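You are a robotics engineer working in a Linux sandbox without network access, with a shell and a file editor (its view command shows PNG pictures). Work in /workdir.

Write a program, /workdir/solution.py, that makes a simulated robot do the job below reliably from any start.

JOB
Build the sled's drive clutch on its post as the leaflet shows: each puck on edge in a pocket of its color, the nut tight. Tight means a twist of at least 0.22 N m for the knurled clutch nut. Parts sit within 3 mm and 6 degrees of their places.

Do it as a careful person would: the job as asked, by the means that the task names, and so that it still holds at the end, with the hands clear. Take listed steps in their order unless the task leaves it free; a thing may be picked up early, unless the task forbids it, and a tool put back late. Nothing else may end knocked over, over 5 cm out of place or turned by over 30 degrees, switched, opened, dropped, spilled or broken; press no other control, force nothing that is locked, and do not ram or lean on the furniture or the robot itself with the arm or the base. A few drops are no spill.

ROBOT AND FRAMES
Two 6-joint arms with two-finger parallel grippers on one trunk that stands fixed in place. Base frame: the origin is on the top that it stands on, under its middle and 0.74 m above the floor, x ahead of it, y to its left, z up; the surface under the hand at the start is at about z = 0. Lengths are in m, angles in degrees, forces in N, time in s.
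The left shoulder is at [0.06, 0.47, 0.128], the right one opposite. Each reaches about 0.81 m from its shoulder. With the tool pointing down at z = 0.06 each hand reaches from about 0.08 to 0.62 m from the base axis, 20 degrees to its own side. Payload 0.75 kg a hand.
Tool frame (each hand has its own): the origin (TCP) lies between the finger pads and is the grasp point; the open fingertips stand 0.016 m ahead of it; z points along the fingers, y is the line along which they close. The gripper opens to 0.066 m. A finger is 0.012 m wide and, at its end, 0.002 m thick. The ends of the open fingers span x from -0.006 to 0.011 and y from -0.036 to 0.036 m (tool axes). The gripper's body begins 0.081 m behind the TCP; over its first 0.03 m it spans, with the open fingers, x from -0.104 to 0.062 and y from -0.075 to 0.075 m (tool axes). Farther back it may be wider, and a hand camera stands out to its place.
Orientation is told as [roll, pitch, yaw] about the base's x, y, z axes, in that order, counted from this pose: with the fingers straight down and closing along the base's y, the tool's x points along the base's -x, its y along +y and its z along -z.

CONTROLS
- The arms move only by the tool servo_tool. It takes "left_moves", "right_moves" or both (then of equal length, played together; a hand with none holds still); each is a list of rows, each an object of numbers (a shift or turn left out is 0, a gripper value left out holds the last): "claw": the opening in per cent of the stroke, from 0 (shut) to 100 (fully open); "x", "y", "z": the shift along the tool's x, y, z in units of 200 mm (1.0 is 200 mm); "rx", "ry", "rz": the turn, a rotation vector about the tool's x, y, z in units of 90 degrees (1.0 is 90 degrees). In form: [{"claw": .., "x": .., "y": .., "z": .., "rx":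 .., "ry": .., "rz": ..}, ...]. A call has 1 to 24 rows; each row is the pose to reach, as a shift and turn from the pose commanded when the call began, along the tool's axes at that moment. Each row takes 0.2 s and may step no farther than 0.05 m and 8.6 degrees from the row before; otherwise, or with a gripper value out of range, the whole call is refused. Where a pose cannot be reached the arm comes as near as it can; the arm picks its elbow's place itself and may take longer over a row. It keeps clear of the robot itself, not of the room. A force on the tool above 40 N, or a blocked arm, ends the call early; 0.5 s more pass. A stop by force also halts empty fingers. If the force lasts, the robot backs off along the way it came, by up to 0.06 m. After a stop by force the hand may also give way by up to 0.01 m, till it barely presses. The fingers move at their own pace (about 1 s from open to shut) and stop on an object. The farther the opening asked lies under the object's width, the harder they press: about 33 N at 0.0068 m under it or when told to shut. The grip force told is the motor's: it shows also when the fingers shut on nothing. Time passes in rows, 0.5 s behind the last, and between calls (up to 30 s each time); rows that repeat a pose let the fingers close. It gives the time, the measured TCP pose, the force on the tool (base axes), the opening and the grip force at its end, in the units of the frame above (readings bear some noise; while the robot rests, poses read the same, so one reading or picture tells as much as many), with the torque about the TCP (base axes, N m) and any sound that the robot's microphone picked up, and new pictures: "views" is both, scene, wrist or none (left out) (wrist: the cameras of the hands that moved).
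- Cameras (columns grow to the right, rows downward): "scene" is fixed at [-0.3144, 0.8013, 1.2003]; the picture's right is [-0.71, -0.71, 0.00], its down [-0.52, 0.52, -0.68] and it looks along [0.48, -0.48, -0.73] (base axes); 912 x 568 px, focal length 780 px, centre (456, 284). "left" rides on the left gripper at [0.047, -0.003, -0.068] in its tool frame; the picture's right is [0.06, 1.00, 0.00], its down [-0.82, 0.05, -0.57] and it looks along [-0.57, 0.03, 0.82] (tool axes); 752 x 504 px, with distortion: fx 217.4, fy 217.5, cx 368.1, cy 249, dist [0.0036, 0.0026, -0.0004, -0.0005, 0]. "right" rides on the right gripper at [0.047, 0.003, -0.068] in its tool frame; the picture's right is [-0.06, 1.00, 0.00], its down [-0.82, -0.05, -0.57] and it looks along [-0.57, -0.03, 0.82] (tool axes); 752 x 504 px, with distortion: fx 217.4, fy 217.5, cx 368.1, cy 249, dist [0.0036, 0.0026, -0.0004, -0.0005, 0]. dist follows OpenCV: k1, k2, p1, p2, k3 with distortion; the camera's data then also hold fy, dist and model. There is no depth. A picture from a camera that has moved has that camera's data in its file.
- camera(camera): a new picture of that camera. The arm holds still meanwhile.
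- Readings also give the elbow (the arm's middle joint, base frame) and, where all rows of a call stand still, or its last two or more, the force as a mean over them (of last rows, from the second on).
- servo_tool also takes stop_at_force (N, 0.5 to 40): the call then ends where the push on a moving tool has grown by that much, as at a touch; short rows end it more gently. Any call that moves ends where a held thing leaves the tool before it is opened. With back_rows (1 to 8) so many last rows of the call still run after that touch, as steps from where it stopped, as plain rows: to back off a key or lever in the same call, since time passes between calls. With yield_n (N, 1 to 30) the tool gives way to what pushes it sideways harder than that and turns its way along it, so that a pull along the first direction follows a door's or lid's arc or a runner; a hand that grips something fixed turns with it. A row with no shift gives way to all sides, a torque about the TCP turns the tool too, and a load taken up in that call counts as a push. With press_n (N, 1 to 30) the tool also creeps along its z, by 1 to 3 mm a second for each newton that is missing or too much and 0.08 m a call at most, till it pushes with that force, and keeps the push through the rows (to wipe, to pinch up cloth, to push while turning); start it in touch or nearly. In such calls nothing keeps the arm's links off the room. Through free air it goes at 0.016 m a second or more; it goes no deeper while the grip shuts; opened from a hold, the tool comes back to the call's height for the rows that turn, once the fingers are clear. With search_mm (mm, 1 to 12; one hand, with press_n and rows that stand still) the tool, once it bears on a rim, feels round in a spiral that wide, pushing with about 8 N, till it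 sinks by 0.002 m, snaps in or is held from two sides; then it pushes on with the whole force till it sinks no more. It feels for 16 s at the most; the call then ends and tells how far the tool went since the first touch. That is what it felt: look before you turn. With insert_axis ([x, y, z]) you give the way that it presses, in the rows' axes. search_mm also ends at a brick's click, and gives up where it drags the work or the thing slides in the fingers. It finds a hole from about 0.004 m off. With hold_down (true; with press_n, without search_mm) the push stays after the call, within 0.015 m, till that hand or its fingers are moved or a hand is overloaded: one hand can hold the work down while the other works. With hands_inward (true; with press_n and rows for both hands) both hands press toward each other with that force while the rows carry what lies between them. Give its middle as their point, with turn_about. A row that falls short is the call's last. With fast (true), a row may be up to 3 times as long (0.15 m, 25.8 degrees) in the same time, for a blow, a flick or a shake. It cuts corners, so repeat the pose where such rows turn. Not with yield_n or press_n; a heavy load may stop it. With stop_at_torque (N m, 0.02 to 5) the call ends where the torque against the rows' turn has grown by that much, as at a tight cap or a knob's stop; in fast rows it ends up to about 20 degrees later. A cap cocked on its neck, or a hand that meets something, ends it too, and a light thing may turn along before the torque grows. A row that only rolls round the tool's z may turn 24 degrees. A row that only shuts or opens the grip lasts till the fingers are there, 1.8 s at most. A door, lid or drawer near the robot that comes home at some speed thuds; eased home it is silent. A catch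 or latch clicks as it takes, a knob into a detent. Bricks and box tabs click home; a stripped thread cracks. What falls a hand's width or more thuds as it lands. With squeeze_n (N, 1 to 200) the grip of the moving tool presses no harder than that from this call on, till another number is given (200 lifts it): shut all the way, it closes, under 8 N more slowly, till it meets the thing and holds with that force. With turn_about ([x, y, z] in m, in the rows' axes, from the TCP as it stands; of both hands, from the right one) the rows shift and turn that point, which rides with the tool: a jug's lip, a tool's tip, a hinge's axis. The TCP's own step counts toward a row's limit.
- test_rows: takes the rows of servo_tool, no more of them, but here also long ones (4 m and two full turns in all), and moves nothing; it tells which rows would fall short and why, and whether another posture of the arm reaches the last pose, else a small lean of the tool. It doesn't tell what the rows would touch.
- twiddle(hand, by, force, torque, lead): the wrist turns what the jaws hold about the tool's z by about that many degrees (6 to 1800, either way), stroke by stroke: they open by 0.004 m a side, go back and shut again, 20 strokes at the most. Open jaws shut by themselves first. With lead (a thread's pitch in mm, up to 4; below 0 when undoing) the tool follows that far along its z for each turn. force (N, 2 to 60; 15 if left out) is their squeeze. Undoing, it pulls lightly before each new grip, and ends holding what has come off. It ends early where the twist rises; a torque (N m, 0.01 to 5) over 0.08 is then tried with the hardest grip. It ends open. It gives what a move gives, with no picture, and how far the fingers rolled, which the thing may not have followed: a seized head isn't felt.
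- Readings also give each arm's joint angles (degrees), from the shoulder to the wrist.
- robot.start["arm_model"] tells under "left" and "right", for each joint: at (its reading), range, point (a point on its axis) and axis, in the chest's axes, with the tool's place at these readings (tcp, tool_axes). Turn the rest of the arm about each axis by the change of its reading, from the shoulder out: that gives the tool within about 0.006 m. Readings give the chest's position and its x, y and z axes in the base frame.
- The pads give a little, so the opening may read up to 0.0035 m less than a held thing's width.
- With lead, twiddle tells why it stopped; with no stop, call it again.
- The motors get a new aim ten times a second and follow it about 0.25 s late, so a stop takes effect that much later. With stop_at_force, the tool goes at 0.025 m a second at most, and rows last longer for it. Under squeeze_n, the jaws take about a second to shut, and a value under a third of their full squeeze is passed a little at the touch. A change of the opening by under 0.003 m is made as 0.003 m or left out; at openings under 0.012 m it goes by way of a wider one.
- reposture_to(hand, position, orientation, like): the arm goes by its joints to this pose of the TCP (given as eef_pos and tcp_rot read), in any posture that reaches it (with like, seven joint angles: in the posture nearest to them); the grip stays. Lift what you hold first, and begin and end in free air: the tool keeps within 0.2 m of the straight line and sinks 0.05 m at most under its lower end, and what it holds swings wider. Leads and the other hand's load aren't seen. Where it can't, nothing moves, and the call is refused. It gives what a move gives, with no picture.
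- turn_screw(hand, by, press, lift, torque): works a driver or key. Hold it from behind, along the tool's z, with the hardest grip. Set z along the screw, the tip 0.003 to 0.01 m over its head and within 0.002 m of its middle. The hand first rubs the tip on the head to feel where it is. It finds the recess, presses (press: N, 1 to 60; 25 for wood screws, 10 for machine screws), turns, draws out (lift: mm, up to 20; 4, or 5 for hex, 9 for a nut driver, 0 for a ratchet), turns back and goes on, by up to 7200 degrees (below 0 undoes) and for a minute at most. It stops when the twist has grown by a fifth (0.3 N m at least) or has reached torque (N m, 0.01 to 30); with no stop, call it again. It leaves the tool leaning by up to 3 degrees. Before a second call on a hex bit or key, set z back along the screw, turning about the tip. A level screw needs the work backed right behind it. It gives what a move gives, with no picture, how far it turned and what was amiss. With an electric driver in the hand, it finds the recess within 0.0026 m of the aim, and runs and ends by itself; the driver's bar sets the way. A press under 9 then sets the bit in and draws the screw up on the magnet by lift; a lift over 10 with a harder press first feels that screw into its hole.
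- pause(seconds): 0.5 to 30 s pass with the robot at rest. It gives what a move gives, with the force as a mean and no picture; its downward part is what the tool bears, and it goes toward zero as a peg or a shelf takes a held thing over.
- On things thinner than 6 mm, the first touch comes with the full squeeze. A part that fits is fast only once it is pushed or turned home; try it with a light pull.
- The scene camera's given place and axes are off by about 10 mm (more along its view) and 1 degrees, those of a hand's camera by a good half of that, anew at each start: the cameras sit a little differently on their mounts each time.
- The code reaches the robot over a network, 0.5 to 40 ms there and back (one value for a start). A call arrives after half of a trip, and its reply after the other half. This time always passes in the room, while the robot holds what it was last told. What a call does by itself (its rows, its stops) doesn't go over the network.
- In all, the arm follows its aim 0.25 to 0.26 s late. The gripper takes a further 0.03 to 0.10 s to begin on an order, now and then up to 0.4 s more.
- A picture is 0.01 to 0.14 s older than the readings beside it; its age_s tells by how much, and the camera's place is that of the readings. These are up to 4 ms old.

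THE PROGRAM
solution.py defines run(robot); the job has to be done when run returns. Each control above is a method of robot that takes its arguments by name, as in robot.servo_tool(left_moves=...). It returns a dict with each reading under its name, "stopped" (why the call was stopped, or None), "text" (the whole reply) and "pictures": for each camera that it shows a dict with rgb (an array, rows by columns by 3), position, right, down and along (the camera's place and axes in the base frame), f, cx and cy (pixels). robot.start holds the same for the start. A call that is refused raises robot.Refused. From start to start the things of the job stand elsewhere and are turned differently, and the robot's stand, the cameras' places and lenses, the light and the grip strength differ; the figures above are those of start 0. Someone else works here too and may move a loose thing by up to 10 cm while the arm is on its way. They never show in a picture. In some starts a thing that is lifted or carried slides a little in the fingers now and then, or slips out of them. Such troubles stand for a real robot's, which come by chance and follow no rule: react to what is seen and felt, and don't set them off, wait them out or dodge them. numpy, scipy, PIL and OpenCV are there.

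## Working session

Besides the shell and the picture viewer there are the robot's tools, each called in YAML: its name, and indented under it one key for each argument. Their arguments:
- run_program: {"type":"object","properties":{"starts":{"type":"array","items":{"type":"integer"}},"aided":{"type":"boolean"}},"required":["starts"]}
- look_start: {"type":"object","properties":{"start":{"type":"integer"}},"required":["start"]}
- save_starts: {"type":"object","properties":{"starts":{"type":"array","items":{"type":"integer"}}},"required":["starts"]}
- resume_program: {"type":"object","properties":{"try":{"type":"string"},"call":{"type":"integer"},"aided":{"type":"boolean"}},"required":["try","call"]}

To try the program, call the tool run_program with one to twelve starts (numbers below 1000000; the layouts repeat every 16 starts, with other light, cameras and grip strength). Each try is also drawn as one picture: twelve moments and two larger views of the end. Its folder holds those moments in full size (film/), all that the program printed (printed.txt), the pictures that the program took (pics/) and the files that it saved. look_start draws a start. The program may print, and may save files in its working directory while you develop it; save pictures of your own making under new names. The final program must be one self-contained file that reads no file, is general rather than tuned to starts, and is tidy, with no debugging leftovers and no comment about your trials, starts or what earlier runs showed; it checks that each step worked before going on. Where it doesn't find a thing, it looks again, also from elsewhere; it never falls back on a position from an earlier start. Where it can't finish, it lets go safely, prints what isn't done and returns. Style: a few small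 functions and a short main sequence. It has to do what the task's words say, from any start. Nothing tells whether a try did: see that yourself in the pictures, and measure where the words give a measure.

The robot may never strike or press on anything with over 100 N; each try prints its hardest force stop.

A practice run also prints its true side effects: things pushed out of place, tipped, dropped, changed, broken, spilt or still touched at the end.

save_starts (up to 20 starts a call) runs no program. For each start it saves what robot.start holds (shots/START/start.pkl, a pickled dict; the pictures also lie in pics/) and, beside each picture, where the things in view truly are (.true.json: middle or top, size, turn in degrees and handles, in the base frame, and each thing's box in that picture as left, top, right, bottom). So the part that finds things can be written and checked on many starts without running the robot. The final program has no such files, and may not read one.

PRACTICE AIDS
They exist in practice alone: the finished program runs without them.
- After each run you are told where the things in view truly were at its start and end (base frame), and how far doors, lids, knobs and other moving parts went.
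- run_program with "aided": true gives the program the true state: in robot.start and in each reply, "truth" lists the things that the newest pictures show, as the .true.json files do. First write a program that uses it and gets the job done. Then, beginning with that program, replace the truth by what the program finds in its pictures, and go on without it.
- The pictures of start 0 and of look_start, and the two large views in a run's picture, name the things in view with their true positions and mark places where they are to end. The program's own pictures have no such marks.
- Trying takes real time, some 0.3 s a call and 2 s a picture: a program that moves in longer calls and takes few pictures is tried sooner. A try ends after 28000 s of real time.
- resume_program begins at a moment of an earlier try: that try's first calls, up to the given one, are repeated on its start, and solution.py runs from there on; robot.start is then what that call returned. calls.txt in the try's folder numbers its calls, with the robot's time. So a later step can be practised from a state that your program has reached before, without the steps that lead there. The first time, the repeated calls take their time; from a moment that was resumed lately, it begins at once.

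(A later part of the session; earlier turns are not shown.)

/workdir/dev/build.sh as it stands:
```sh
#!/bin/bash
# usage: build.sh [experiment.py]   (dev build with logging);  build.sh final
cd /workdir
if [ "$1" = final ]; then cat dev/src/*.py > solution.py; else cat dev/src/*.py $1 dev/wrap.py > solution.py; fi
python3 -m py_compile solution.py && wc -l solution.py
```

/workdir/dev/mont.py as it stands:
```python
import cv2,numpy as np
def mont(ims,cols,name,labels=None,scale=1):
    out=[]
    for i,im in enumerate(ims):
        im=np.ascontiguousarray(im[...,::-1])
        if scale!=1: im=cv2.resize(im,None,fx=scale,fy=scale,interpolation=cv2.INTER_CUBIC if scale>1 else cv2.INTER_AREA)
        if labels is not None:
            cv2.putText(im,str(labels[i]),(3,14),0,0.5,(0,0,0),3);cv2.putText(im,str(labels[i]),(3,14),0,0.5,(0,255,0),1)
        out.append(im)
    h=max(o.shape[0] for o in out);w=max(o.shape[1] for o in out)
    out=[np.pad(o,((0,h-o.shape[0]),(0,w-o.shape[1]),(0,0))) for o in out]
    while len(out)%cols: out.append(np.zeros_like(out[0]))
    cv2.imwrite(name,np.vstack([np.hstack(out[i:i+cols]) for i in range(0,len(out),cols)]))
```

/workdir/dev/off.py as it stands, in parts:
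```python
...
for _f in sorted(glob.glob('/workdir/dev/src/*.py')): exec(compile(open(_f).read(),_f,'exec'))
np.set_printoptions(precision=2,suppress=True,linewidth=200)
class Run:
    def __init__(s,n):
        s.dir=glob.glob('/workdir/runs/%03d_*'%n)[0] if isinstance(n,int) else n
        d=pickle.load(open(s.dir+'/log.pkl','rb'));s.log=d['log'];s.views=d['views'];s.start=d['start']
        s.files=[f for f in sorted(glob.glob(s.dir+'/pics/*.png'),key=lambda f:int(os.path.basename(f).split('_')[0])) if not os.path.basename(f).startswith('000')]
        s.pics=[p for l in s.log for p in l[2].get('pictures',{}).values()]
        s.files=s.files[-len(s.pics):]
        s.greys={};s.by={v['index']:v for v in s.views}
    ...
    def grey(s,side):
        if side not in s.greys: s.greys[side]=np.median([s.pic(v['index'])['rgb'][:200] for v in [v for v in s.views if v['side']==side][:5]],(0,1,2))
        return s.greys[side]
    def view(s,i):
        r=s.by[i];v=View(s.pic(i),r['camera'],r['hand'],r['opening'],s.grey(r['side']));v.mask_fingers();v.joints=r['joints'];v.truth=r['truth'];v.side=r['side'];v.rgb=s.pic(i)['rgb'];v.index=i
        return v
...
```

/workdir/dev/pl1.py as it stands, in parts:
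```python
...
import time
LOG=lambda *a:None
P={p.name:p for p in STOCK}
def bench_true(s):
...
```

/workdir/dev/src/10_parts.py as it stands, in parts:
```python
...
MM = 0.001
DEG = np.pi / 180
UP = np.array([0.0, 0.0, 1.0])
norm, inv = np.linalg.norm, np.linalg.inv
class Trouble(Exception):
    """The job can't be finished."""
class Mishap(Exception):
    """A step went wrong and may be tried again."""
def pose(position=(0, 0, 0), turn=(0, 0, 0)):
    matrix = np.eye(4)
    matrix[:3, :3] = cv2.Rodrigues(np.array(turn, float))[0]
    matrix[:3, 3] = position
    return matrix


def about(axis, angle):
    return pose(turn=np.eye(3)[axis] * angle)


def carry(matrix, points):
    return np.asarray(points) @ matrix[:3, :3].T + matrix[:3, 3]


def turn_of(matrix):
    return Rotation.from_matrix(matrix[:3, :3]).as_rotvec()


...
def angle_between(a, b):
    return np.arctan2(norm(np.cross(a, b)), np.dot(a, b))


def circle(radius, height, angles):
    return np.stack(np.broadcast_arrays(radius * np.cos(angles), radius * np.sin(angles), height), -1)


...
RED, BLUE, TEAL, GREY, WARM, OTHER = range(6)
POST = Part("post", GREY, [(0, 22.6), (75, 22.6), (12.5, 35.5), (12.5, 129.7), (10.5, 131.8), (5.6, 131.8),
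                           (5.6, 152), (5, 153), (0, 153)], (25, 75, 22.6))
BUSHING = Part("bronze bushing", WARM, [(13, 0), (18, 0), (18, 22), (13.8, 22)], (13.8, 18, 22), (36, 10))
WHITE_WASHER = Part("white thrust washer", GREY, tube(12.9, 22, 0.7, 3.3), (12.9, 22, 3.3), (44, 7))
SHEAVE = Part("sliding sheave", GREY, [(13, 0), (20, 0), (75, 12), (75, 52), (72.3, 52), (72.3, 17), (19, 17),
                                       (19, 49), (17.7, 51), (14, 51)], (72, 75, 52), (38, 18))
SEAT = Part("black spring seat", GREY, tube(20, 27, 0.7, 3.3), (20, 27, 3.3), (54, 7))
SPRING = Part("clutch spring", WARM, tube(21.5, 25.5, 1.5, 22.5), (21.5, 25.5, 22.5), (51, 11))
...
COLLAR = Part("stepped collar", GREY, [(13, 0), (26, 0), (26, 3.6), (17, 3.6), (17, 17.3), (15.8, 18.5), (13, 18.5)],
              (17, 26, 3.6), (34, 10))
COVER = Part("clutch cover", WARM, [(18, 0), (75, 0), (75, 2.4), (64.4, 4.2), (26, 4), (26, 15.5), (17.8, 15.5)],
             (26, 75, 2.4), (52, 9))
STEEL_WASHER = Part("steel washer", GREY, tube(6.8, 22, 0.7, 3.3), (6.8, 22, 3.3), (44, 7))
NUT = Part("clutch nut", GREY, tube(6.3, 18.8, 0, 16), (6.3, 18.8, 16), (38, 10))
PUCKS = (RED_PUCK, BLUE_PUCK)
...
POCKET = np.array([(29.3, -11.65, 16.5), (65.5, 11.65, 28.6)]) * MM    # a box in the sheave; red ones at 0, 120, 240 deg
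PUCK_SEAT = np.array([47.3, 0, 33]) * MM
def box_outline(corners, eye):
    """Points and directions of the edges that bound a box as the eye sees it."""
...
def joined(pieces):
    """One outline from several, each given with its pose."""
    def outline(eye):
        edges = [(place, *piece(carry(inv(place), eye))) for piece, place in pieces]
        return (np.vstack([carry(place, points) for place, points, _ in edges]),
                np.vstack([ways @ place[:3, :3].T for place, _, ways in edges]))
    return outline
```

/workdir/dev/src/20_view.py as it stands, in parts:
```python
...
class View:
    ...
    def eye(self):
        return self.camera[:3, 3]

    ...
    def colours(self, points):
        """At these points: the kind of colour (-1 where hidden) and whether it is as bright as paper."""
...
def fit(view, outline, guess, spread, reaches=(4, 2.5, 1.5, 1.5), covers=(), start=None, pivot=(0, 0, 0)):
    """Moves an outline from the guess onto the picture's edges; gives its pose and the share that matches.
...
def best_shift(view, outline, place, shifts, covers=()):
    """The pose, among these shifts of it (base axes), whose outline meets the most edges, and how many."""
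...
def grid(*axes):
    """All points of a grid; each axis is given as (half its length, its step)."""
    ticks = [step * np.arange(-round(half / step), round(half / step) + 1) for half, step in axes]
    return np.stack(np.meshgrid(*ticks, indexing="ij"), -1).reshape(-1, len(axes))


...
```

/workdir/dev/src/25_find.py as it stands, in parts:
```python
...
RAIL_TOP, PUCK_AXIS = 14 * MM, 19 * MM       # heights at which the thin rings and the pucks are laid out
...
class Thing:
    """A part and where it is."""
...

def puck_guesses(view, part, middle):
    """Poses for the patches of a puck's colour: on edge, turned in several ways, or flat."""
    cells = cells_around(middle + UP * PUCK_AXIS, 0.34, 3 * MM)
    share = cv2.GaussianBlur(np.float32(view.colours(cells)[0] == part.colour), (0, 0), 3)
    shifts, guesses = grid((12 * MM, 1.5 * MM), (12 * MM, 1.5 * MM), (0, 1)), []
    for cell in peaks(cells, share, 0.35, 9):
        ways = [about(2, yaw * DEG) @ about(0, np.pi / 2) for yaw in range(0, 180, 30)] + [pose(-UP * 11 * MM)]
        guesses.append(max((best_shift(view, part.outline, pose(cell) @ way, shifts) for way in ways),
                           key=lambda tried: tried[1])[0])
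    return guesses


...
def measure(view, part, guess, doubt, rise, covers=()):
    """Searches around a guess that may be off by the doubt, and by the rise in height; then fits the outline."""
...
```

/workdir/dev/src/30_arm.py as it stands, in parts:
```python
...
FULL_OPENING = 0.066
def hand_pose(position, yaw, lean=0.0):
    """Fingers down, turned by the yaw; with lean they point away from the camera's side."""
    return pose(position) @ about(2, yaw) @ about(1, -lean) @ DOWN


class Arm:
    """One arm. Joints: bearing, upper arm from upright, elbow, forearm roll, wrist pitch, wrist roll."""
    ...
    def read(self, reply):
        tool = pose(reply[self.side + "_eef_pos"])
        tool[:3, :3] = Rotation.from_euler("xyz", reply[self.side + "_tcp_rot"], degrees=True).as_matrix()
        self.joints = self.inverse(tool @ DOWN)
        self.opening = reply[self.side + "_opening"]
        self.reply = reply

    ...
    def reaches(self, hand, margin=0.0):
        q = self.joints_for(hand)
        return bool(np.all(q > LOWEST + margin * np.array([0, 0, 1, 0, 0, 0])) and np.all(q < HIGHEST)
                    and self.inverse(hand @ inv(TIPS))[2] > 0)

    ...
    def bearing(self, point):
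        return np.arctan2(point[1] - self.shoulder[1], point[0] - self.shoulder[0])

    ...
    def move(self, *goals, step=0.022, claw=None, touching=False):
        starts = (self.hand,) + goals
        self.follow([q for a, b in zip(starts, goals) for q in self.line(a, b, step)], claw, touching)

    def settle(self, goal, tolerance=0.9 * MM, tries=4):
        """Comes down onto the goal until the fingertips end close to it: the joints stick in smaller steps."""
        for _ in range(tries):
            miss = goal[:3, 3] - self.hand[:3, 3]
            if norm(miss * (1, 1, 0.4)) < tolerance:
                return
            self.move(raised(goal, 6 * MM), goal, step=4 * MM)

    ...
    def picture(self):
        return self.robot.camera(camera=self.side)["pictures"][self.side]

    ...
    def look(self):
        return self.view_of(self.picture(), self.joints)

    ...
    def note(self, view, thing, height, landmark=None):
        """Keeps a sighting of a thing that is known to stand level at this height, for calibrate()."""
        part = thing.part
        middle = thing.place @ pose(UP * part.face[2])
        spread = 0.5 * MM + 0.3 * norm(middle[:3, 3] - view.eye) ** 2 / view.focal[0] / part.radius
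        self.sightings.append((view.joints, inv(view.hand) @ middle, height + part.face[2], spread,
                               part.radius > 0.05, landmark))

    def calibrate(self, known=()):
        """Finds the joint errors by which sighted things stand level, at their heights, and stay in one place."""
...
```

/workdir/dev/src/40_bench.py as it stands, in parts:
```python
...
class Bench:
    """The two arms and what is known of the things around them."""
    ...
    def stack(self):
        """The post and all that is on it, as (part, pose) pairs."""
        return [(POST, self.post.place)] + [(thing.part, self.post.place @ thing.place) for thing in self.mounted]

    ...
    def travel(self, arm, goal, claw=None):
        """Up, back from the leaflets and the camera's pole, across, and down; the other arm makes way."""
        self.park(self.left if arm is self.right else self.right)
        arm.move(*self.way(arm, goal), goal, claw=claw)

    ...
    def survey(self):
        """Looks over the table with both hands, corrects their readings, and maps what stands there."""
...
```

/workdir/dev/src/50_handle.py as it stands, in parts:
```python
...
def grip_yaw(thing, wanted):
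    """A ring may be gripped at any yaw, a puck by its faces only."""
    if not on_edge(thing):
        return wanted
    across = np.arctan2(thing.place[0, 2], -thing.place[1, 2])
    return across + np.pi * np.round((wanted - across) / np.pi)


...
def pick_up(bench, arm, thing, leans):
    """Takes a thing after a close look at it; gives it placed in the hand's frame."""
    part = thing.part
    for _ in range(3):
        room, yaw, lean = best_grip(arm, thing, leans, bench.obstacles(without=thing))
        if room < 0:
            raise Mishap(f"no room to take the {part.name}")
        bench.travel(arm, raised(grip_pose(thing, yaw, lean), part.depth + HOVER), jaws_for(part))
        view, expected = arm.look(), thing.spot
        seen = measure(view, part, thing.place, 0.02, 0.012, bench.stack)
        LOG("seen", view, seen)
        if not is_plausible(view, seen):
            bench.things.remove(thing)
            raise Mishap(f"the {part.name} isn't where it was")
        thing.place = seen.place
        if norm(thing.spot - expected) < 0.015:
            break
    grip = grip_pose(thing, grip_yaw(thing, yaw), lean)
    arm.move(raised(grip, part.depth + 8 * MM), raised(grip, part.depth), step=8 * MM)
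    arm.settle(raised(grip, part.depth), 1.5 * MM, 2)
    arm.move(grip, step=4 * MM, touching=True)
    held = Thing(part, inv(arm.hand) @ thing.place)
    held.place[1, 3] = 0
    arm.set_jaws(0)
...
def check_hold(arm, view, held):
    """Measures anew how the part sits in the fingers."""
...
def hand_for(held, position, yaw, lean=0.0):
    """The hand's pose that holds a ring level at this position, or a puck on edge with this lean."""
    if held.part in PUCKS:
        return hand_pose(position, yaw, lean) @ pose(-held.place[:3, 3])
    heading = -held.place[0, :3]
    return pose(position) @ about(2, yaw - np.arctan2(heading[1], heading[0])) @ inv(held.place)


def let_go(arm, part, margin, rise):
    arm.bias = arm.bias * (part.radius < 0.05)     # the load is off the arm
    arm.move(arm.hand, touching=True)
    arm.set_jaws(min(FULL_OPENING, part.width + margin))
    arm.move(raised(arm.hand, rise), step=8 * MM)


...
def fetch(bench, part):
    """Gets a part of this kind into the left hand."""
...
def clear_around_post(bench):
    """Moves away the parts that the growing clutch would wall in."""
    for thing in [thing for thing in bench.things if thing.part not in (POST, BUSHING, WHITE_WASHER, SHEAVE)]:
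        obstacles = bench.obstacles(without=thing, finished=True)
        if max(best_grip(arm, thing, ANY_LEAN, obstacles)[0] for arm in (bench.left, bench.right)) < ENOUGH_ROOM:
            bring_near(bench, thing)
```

```bash
cd /workdir/dev; python3 - <<'E'
p='src/25_find.py';s=open(p).read()
s=s.replace('''def puck_guesses(''','''def puck_poses(spot, axis_height):
    """How a puck may lie at a spot: on edge, turned in several ways, or flat."""
    on_edge = [pose(spot + UP * axis_height) @ about(2, yaw * DEG) @ about(0, np.pi / 2) for yaw in range(0, 180, 30)]
    return on_edge + [pose(spot + UP * 8 * MM)]


def puck_guesses(''')
s=s.replace('''    """Poses for the patches of a puck's colour: on edge, turned in several ways, or flat."""''','''    """Poses for the patches that have a puck's colour."""''')
s=s.replace('''        ways = [about(2, yaw * DEG) @ about(0, np.pi / 2) for yaw in range(0, 180, 30)] + [pose(-UP * 11 * MM)]
        guesses.append(max((best_shift(view, part.outline, pose(cell) @ way, shifts) for way in ways),
                           key=lambda tried: tried[1])[0])
''','''        tries = [best_shift(view, part.outline, place, shifts) for place in puck_poses(cell * (1, 1, 0), PUCK_AXIS)]
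        guesses.append(max(tries, key=lambda tried: tried[1])[0])
''')
open(p,'w').write(s)
p='src/50_handle.py';s=open(p).read()
s=s.replace('''        view, expected = arm.look(), thing.spot
        seen = measure(view, part, thing.place, 0.02, 0.012, bench.stack)
''','''        view, expected = arm.look(), thing.spot
        guesses = [thing.place] + (puck_poses(thing.spot, PUCK_AXIS) if part in PUCKS else [])
        seen = max((measure(view, part, guess, 0.02, 0.012, bench.stack) for guess in guesses), key=lambda it: it.match)
''')
s=s.replace("        if norm(thing.spot - expected) < 0.015:","        if norm(thing.spot - expected) < 0.015 and abs(grip_yaw(thing, yaw) - yaw) < 12 * DEG:")
open(p,'w').write(s)
E
cat > src/60_build.py <<'E'


# ---------------------------------------------------------------- building

class Step:
    """A ring's way down the post: the rim that it must pass, where it comes to rest, and how low the fingertips may go."""

    def __init__(self, part, rim, seat, lowest=0):
        self.part, self.rim, self.seat, self.lowest = part, rim * MM, seat * MM, lowest * MM


UNDER_THE_PUCKS = [Step(BUSHING, 132, 36, 63), Step(WHITE_WASHER, 132, 58, 63), Step(SHEAVE, 132, 62),
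                   Step(SEAT, 113, 80, 93), Step(SPRING, 113, 84, 93), Step(SEAT, 113, 108)]
OVER_THE_PUCKS = [Step(COLLAR, 132, 113), Step(COVER, 132, 117), Step(STEEL_WASHER, 153, 133, 134)]
LAST_STEP = Step(NUT, 153, 137)
OVER_POST = 0.16


def sight_stack(bench, view, height, doubt, held=None):
    """Measures where the post's axis is at this height, and how the sheave's pockets are turned."""
    parts = [thing.part for thing in bench.mounted]
    pieces = [(POST.outline, np.eye(4))]
    pieces += [(thing.part.outline, thing.place) for thing in bench.mounted if thing.part not in (SEAT, SPRING) + PUCKS]
    if SHEAVE in parts:
        sheave = bench.mounted[parts.index(SHEAVE)].place
        pieces += [(lambda eye: box_outline(POCKET, eye), sheave @ about(2, 60 * DEG * k)) for k in range(6)]
    covers = bench.stack + ([(held.part, view.hand @ held.place)] if held else [])
    guess, outline = bench.post.place, joined(pieces)
    step = max(0.7 * MM, doubt / 12)
    start = best_shift(view, outline, guess, grid((doubt, step), (doubt, step), (doubt / 2, 3 * step)), covers)[0]
    place, match = fit(view, outline, guess, [doubt] * 3 + [doubt * 2] * 2 + [3 * DEG], covers=covers, start=start,
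                       pivot=UP * height)
    LOG("stack", view, place, match, height)
    if match < 0.3:
        raise Mishap("the post doesn't show clearly")
    bench.post.place = pose(carry(place, UP * height) - UP * height) @ about(2, np.arctan2(place[1, 0], place[0, 0]))
    return Thing(POST, place)


def study_post(bench):
    """Looks at the post from all sides, to correct the left arm's readings where they matter most."""
    arm = bench.left
    for turn, lean, back in ((0, 20, 0.01), (-130, 0, 0.02), (-60, 15, 0.01), (60, 15, 0.01), (130, 0, 0.02), (0, 0, 0)):
        yaw = arm.bearing(bench.post.spot) + turn * DEG
        hand = hand_pose(bench.post.spot + circle(-back, 0.172, yaw), yaw, lean * DEG)
        if arm.reaches(hand):
            bench.travel(arm, hand, FULL_OPENING)
            view = arm.look()
            arm.note(view, sight_stack(bench, view, 0.12, 0.02), 0, POST)
            arm.calibrate()
            bench.post.place = pose(carry(arm.hand @ inv(view.hand), bench.post.place[:3, 3] + UP * 0.12) - UP * 0.12)


def carry_to_rim(bench, held, step):
    """Brings a held ring onto the post's axis, just over the rim; gives the hand's pose for any height there."""
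    arm, yaw = bench.left, bench.left.bearing(bench.post.spot)

    def at(height, beyond=0.0):
        return hand_for(held, bench.post.place[:3, 3] + circle(beyond, height, yaw), yaw)

    def sight(doubt):
        view = arm.look()
        check_hold(arm, view, held)
        if held.part.radius < 0.05:
            sight_stack(bench, view, step.rim, doubt, held)
        LOG("sighted", bench, view, held, step)

    bench.travel(arm, at(OVER_POST + 0.01, 0.03))
    arm.move(at(OVER_POST, 0.03), step=4 * MM)
    sight(5 * MM)
    arm.move(at(OVER_POST), at(OVER_POST - 3 * MM), step=8 * MM)
    arm.move(at(step.rim + 4 * MM), step=5 * MM)
    sight(1.5 * MM)
    arm.settle(at(step.rim + 4 * MM), 0.7 * MM)
    LOG("settled", bench, arm, held, step)
    return at


def thread(bench, held, step):
    """Lowers a held ring down the post and lets go of it."""
    arm, at = bench.left, carry_to_rim(bench, held, step)
    lowest = max(step.seat - 3 * MM, step.lowest - at(0)[2, 3] + bench.post.place[2, 3])
    arm.move(at(max(lowest, step.rim - 0.009)), step=1.5 * MM, touching=True)
    view = arm.look()
    LOG("through", bench, view, held, step)
    check_hold(arm, view, Thing(held.part, held.place))
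    arm.move(at(lowest), step=4 * MM, touching=True)
    LOG("low", bench, arm, held, lowest)
    let_go(arm, held.part, 0.012, OVER_POST + 0.01 - arm.hand[2, 3])


def view_from_above(bench):
    arm = bench.left
    bench.travel(arm, hand_pose(bench.post.spot + UP * 0.172, arm.bearing(bench.post.spot)), FULL_OPENING)
    return arm.look()


def find_pockets(bench, view, height):
    """Turns the post's frame so that the sheave's red pockets lie on its x axis and at 120 and 240 degrees."""
    angles = np.linspace(0, 2 * np.pi, 180, endpoint=False)
    kind = view.colours(carry(bench.post.place, circle(PUCK_SEAT[0], height + 0.025, angles)))[0]
    waves = np.sum((1.0 * (kind == RED) - (kind == BLUE)) * np.exp(3j * angles))
    bench.post.place = bench.post.place @ about(2, np.angle(waves) / 3)


def is_seated(bench, step):
    """Looks whether a ring lies level on its seat, and if so counts it as mounted."""
    view = view_from_above(bench)
    if step.part is SHEAVE:
        find_pockets(bench, view, step.seat)
    bench.mounted.append(Thing(step.part, pose(UP * step.seat)))
    sight_stack(bench, view, 0.12, 5 * MM)
    seat = bench.post.place @ pose(UP * step.seat)
    place, match = fit(view, step.part.outline, seat, [2 * MM] * 3 + [3 * DEG] * 3, covers=bench.stack[:-1])
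    LOG("seated", view, step, inv(seat) @ place, match)
    if match < 0.25 or norm((inv(seat) @ place)[:3, 3]) > 3.5 * MM or angle_between(place[:3, 2], UP) > 5 * DEG:
        bench.mounted.pop()
        return False
    return True


def mount(bench, step):
    thread(bench, fetch(bench, step.part), step)
    if not is_seated(bench, step):
        raise Trouble(f"the {step.part.name} isn't seated")


def pocket_pose(pocket):
    """Where a puck belongs in a pocket, in the post's frame."""
    return pose(UP * UNDER_THE_PUCKS[2].seat) @ about(2, 60 * DEG * pocket) @ pose(PUCK_SEAT) @ about(0, np.pi / 2)


def set_puck(bench, pocket):
    arm, part = bench.left, PUCKS[pocket % 2]
    held = fetch(bench, part)

    def at(height):
        place = bench.post.place @ pocket_pose(pocket)
        inward = np.arctan2(-place[1, 0], -place[0, 0])
        facing_in = hand_for(held, place[:3, 3] + UP * height, inward)
        return facing_in if arm.reaches(facing_in) else hand_for(held, place[:3, 3] + UP * height, inward + np.pi)

    bench.travel(arm, at(0.07))
    for height, doubt in ((0.055, 6 * MM), (0.016, 1.5 * MM)):
        arm.move(at(height), step=5 * MM)
        view = arm.look()
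        check_hold(arm, view, held)
        sight_stack(bench, view, 0.09, doubt, held)
        LOG("puck", bench, view, held, pocket)
    arm.settle(at(0.016), 0.7 * MM)
    arm.move(at(-3 * MM), step=2 * MM, touching=True)
    LOG("puck down", bench, arm, held, pocket)
    let_go(arm, part, 8 * MM, 0.06)
    view = arm.look()
    sight_stack(bench, view, 0.09, 3 * MM)
    seat = bench.post.place @ pocket_pose(pocket)
    place, match = fit(view, part.outline, seat, [3 * MM] * 3 + [4 * DEG] * 3, covers=bench.stack)
    LOG("seated", view, Step(part, 0, 0), inv(seat) @ place, match)
    if match < 0.25 or norm((inv(seat) @ place)[:3, 3]) > 4 * MM:
        raise Trouble(f"the {part.name} isn't in its pocket")
    bench.mounted.append(Thing(part, pocket_pose(pocket)))


def screw_on_nut(bench):
    arm = bench.left
    held = fetch(bench, NUT)
    LOG("checkpoint", bench, "nut", held)
    at = carry_to_rim(bench, held, LAST_STEP)
    LOG("checkpoint", bench, "nut over", held)
    arm.move(at(LAST_STEP.rim - 6 * MM), step=1.5 * MM, touching=True)
    LOG("low", bench, arm, held, LAST_STEP.rim)
    for _ in range(4):
        arm.read(arm.robot.twiddle(hand="left", by=1080, force=15, torque=0.3, lead=2))
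        LOG("through", bench, arm.look(), held, LAST_STEP)


def run(robot):
    bench = Bench(robot)
    bench.survey()
    study_post(bench)
    clear_around_post(bench)
    build(bench)


def build(bench):
    jobs = [(mount, step) for step in UNDER_THE_PUCKS] + [(set_puck, pocket) for pocket in range(6)]
    for job, what in (jobs + [(mount, step) for step in OVER_THE_PUCKS])[len(bench.mounted):]:
        LOG("checkpoint", bench, len(bench.mounted))
        job(bench, what)
    screw_on_nut(bench)
E
cat > wrap.py <<'E'


# ---- development only
import pickle as _pickle, traceback as _tb, time as _time, io as _io, base64 as _b64, zlib as _z
np.set_printoptions(precision=1, suppress=True, linewidth=250)
_LINES = []
def _say(*a, loud=False):
    t = ' '.join(str(x) for x in a); _LINES.append(t)
    if loud: print(t[:300])
class _Rec:
    def __init__(s, robot):
        s._r = robot; s.Refused = robot.Refused; s.start = robot.start; s.log = []; s.n = 0; s.truth = robot.start.get('truth'); s.t = 0; s.pics = 0
    def __getattr__(s, name):
        f = getattr(s._r, name)
        def g(**kw):
            r = f(**kw); s.n += 1
            if r.get('truth'): s.truth = r['truth']
            s.t = r.get('time', s.t)
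            for p in r.get('pictures', {}).values(): s.pics += 1; p['index'] = s.pics
            s.log.append((name, kw, {k: (v if k != 'pictures' else {c: {a: b for a, b in p.items() if a != 'rgb'} for c, p in v.items()}) for k, v in r.items()}))
            extra = [l for l in r['text'].split('\n') if not l.startswith(('time', 'left_', 'right_', 'chest', 'taken')) and 'joints allow a turn' not in l]
            if extra or r['stopped']: _say('   !!', s.n, name, r['stopped'], extra)
            return r
        return g
_views = []
_view_of = Arm.view_of
def _view_of2(self, picture, joints):
    v = _view_of(self, picture, joints); v.index = picture.get('index')
    _views.append(dict(index=v.index, side=self.side, joints=joints, camera=v.camera, hand=v.hand, opening=v.opening, grey=v.grey, truth=REC.truth, n=REC.n))
    return v
Arm.view_of = _view_of2
def _parts(): return {p.name: p for p in globals().values() if isinstance(p, Part)}
def _dumps(x):
    class P(_pickle.Pickler):
        def persistent_id(s, o):
            if isinstance(o, Part): return o.name
            if isinstance(o, _Rec): return 'robot'
            if isinstance(o, type) and o.__name__ in ('Thing', 'Arm', 'Bench', 'Step'): return 'class ' + o.__name__
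            if isinstance(o, dict) and 'text' in o and 'stopped' in o: return 'reply'
    b = _io.BytesIO(); P(b).dump(x); return b.getvalue()
def _loads(b):
    class U(_pickle.Unpickler):
        def persistent_load(s, k): return REC if k == 'robot' else REC.start if k == 'reply' else globals()[k[6:]] if k.startswith('class ') else _parts()[k]
    return U(_io.BytesIO(b)).load()
_CHECK = {}; _EVENTS = []
def _true(part, near):
    words = part.name.split(); T = [t for t in REC.truth or [] if all(w in t['name'] for w in words)]
    if not T: return None
    return min(T, key=lambda t: norm(np.array(t['centre']) - near))
def _tt(part, near):
    t = _true(part, near)
    return '' if t is None else 'TRUE %s z%d tilt%d' % (np.round(np.array(t['centre'][:2]) * 1000).astype(int), round(t['foot_top_z'][0] * 1000), t['tilt'])
def _rel(bench, part, near):
    t = _true(part, near); ref = [_true(p, bench.post.spot) for p in [m.part for m in bench.mounted if m.part in (BUSHING, WHITE_WASHER, SHEAVE, COLLAR)]]
    ref = [r['centre'][:2] for r in ref if r]
    if t is None: return ''
    post = np.round(np.array(ref[0] if ref else t['centre'][:2]) / .05 - (0, .6)) * .05 + (0, .03)
    return 'TRUE %s z%d tilt%d' % ((np.array(t['centre'][:2]) - post) * 1000, round(t['foot_top_z'][0] * 1000), t['tilt'])
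def _mid(bench, place, part): return (carry(place, UP * (0 if part in PUCKS else part.height / 2)) - bench.post.place[:3, 3]) * 1000
def LOG(tag, *a):
    o = None
    if tag == 'checkpoint':
        _CHECK[a[1]] = (REC.n, _dumps(a)); o = ('=====', a[1], 'call', REC.n, 't', round(REC.t))
    elif tag == 'seen':
        v, t = a; o = ('#%d' % v.index, t.part.name, t.place[:3, 3] * 1000, 'm%.2f' % t.match, _tt(t.part, t.spot)); _EVENTS.append((tag, v.index, t.part.name, t.place))
    elif tag == 'gripped':
        arm, h = a; o = (arm.side, h.place[:3, 3] * 1000, 'open %.1f' % (arm.opening * 1000), 'tipz %.1f' % (arm.hand[2, 3] * 1000), 'lean %d' % round(angle_between(arm.hand[:3, 2], -UP) / DEG))
    elif tag == 'held':
        v, h, pl, m = a; new = inv(v.hand) @ pl; o = ('#%d' % v.index, 'shift', (new - h.place)[:3, 3] * 1000, 'turn', turn_of(new @ inv(h.place)) / DEG, 'm%.2f' % m, 'open %.1f' % (v.opening * 1000)); _EVENTS.append((tag, v.index, h.part.name, pl))
    elif tag == 'aside':
        arm, h, hand = a; o = (arm.side, hand[:3, 3] * 1000)
    elif tag == 'stack':
        v, pl, m, z = a; o = ('#%d' % v.index, carry(pl, UP * z) * 1000 - (0, 0, z * 1000), 'tilt', pl[:2, 2] / DEG, 'yaw %.1f' % (np.arctan2(pl[1, 0], pl[0, 0]) / DEG), 'm%.2f' % m); _EVENTS.append((tag, v.index, 'post', pl))
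    elif tag in ('sighted', 'through', 'settled', 'low'):
        b, v, h = a[:3]; pl = v.hand @ h.place; o = (_mid(b, pl, h.part)[:2], 'z%.1f' % ((pl - b.post.place)[2, 3] * 1000), 'tilt', pl[:2, 2] / DEG, _rel(b, h.part, pl[:3, 3]) if tag in ('sighted', 'through') else np.array(v.reply['left_contact_force']))
    elif tag in ('puck', 'puck down'):
        b, v, h, k = a; pl = v.hand @ h.place; P = b.post.place @ pocket_pose(k); o = ('rad,up,tan', (inv(P) @ pl)[:3, 3] * 1000, 'axis', (inv(P) @ pl)[:2, 2] / DEG, _rel(b, h.part, pl[:3, 3]) if tag == 'puck' else '')
    elif tag == 'seated':
        v, st, d, m = a; o = ('#%d' % v.index, st.part.name, d[:3, 3] * 1000, d[:2, 2] / DEG, 'm%.2f' % m, _tt(st.part, v.hand[:3, 3]))
    else: o = a
    _say(' ', tag, *o)
_run = run
_print = print
def run(robot):
    global REC
    REC = _Rec(robot); t0 = _time.process_time()
    try:
        if 'STATE' in globals(): resume(*_loads(_z.decompress(_b64.b64decode(STATE))))
        else: _run(REC)
    except Exception as e: _say(_tb.format_exc()); print(repr(e))
    print('cpu', round(_time.process_time() - t0), 'calls', REC.n, 'time', round(REC.t), 'checkpoint', list(_CHECK)[-1:])
    open('dev.txt', 'w').write('\n'.join(_LINES) + '\n')
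    _pickle.dump(dict(log=REC.log, views=_views, check=_CHECK, events=_EVENTS, start={k: v for k, v in robot.start.items() if k != 'pictures'}), open('log.pkl', 'wb'))
E
python3 - <<'E'
p='/workdir/dev/off.py';s=open(p).read()
s=s.replace("s.grey(r['side']))","r['grey'] if 'grey' in r else s.grey(r['side']))").replace("s.start=d['start']","s.start=d['start'];s.d=d")
s=s.replace("np.set_printoptions","LOG=lambda *a:None\nnp.set_printoptions",1)
open(p,'w').write(s)
E
cd ..; dev/build.sh
```

```text
1294 solution.py
```

```bash
cd /workdir && ls dev/src runs && wc -l dev/src/*.py && cat dev/build.sh
```

```text
dev/src:
10_parts.py
20_view.py
25_find.py
30_arm.py
40_bench.py
50_handle.py
60_build.py

runs:
002_start1
003_start10
004_start10
005_start10
006_start3
007_start5
008_start2
009_start2
010_start5
011_start0
011_start1
011_start11
011_start12
011_start13
011_start14
011_start3
011_start4
011_start6
011_start7
011_start8
011_start9
  153 dev/src/10_parts.py
  170 dev/src/20_view.py
  128 dev/src/25_find.py
  216 dev/src/30_arm.py
  182 dev/src/40_bench.py
  162 dev/src/50_handle.py
  190 dev/src/60_build.py
 1201 total
#!/bin/bash
# usage: build.sh [experiment.py]   (dev build with logging);  build.sh final
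cd /workdir
if [ "$1" = final ]; then cat dev/src/*.py > solution.py; else cat dev/src/*.py $1 dev/wrap.py > solution.py; fi
python3 -m py_compile solution.py && wc -l solution.py
```

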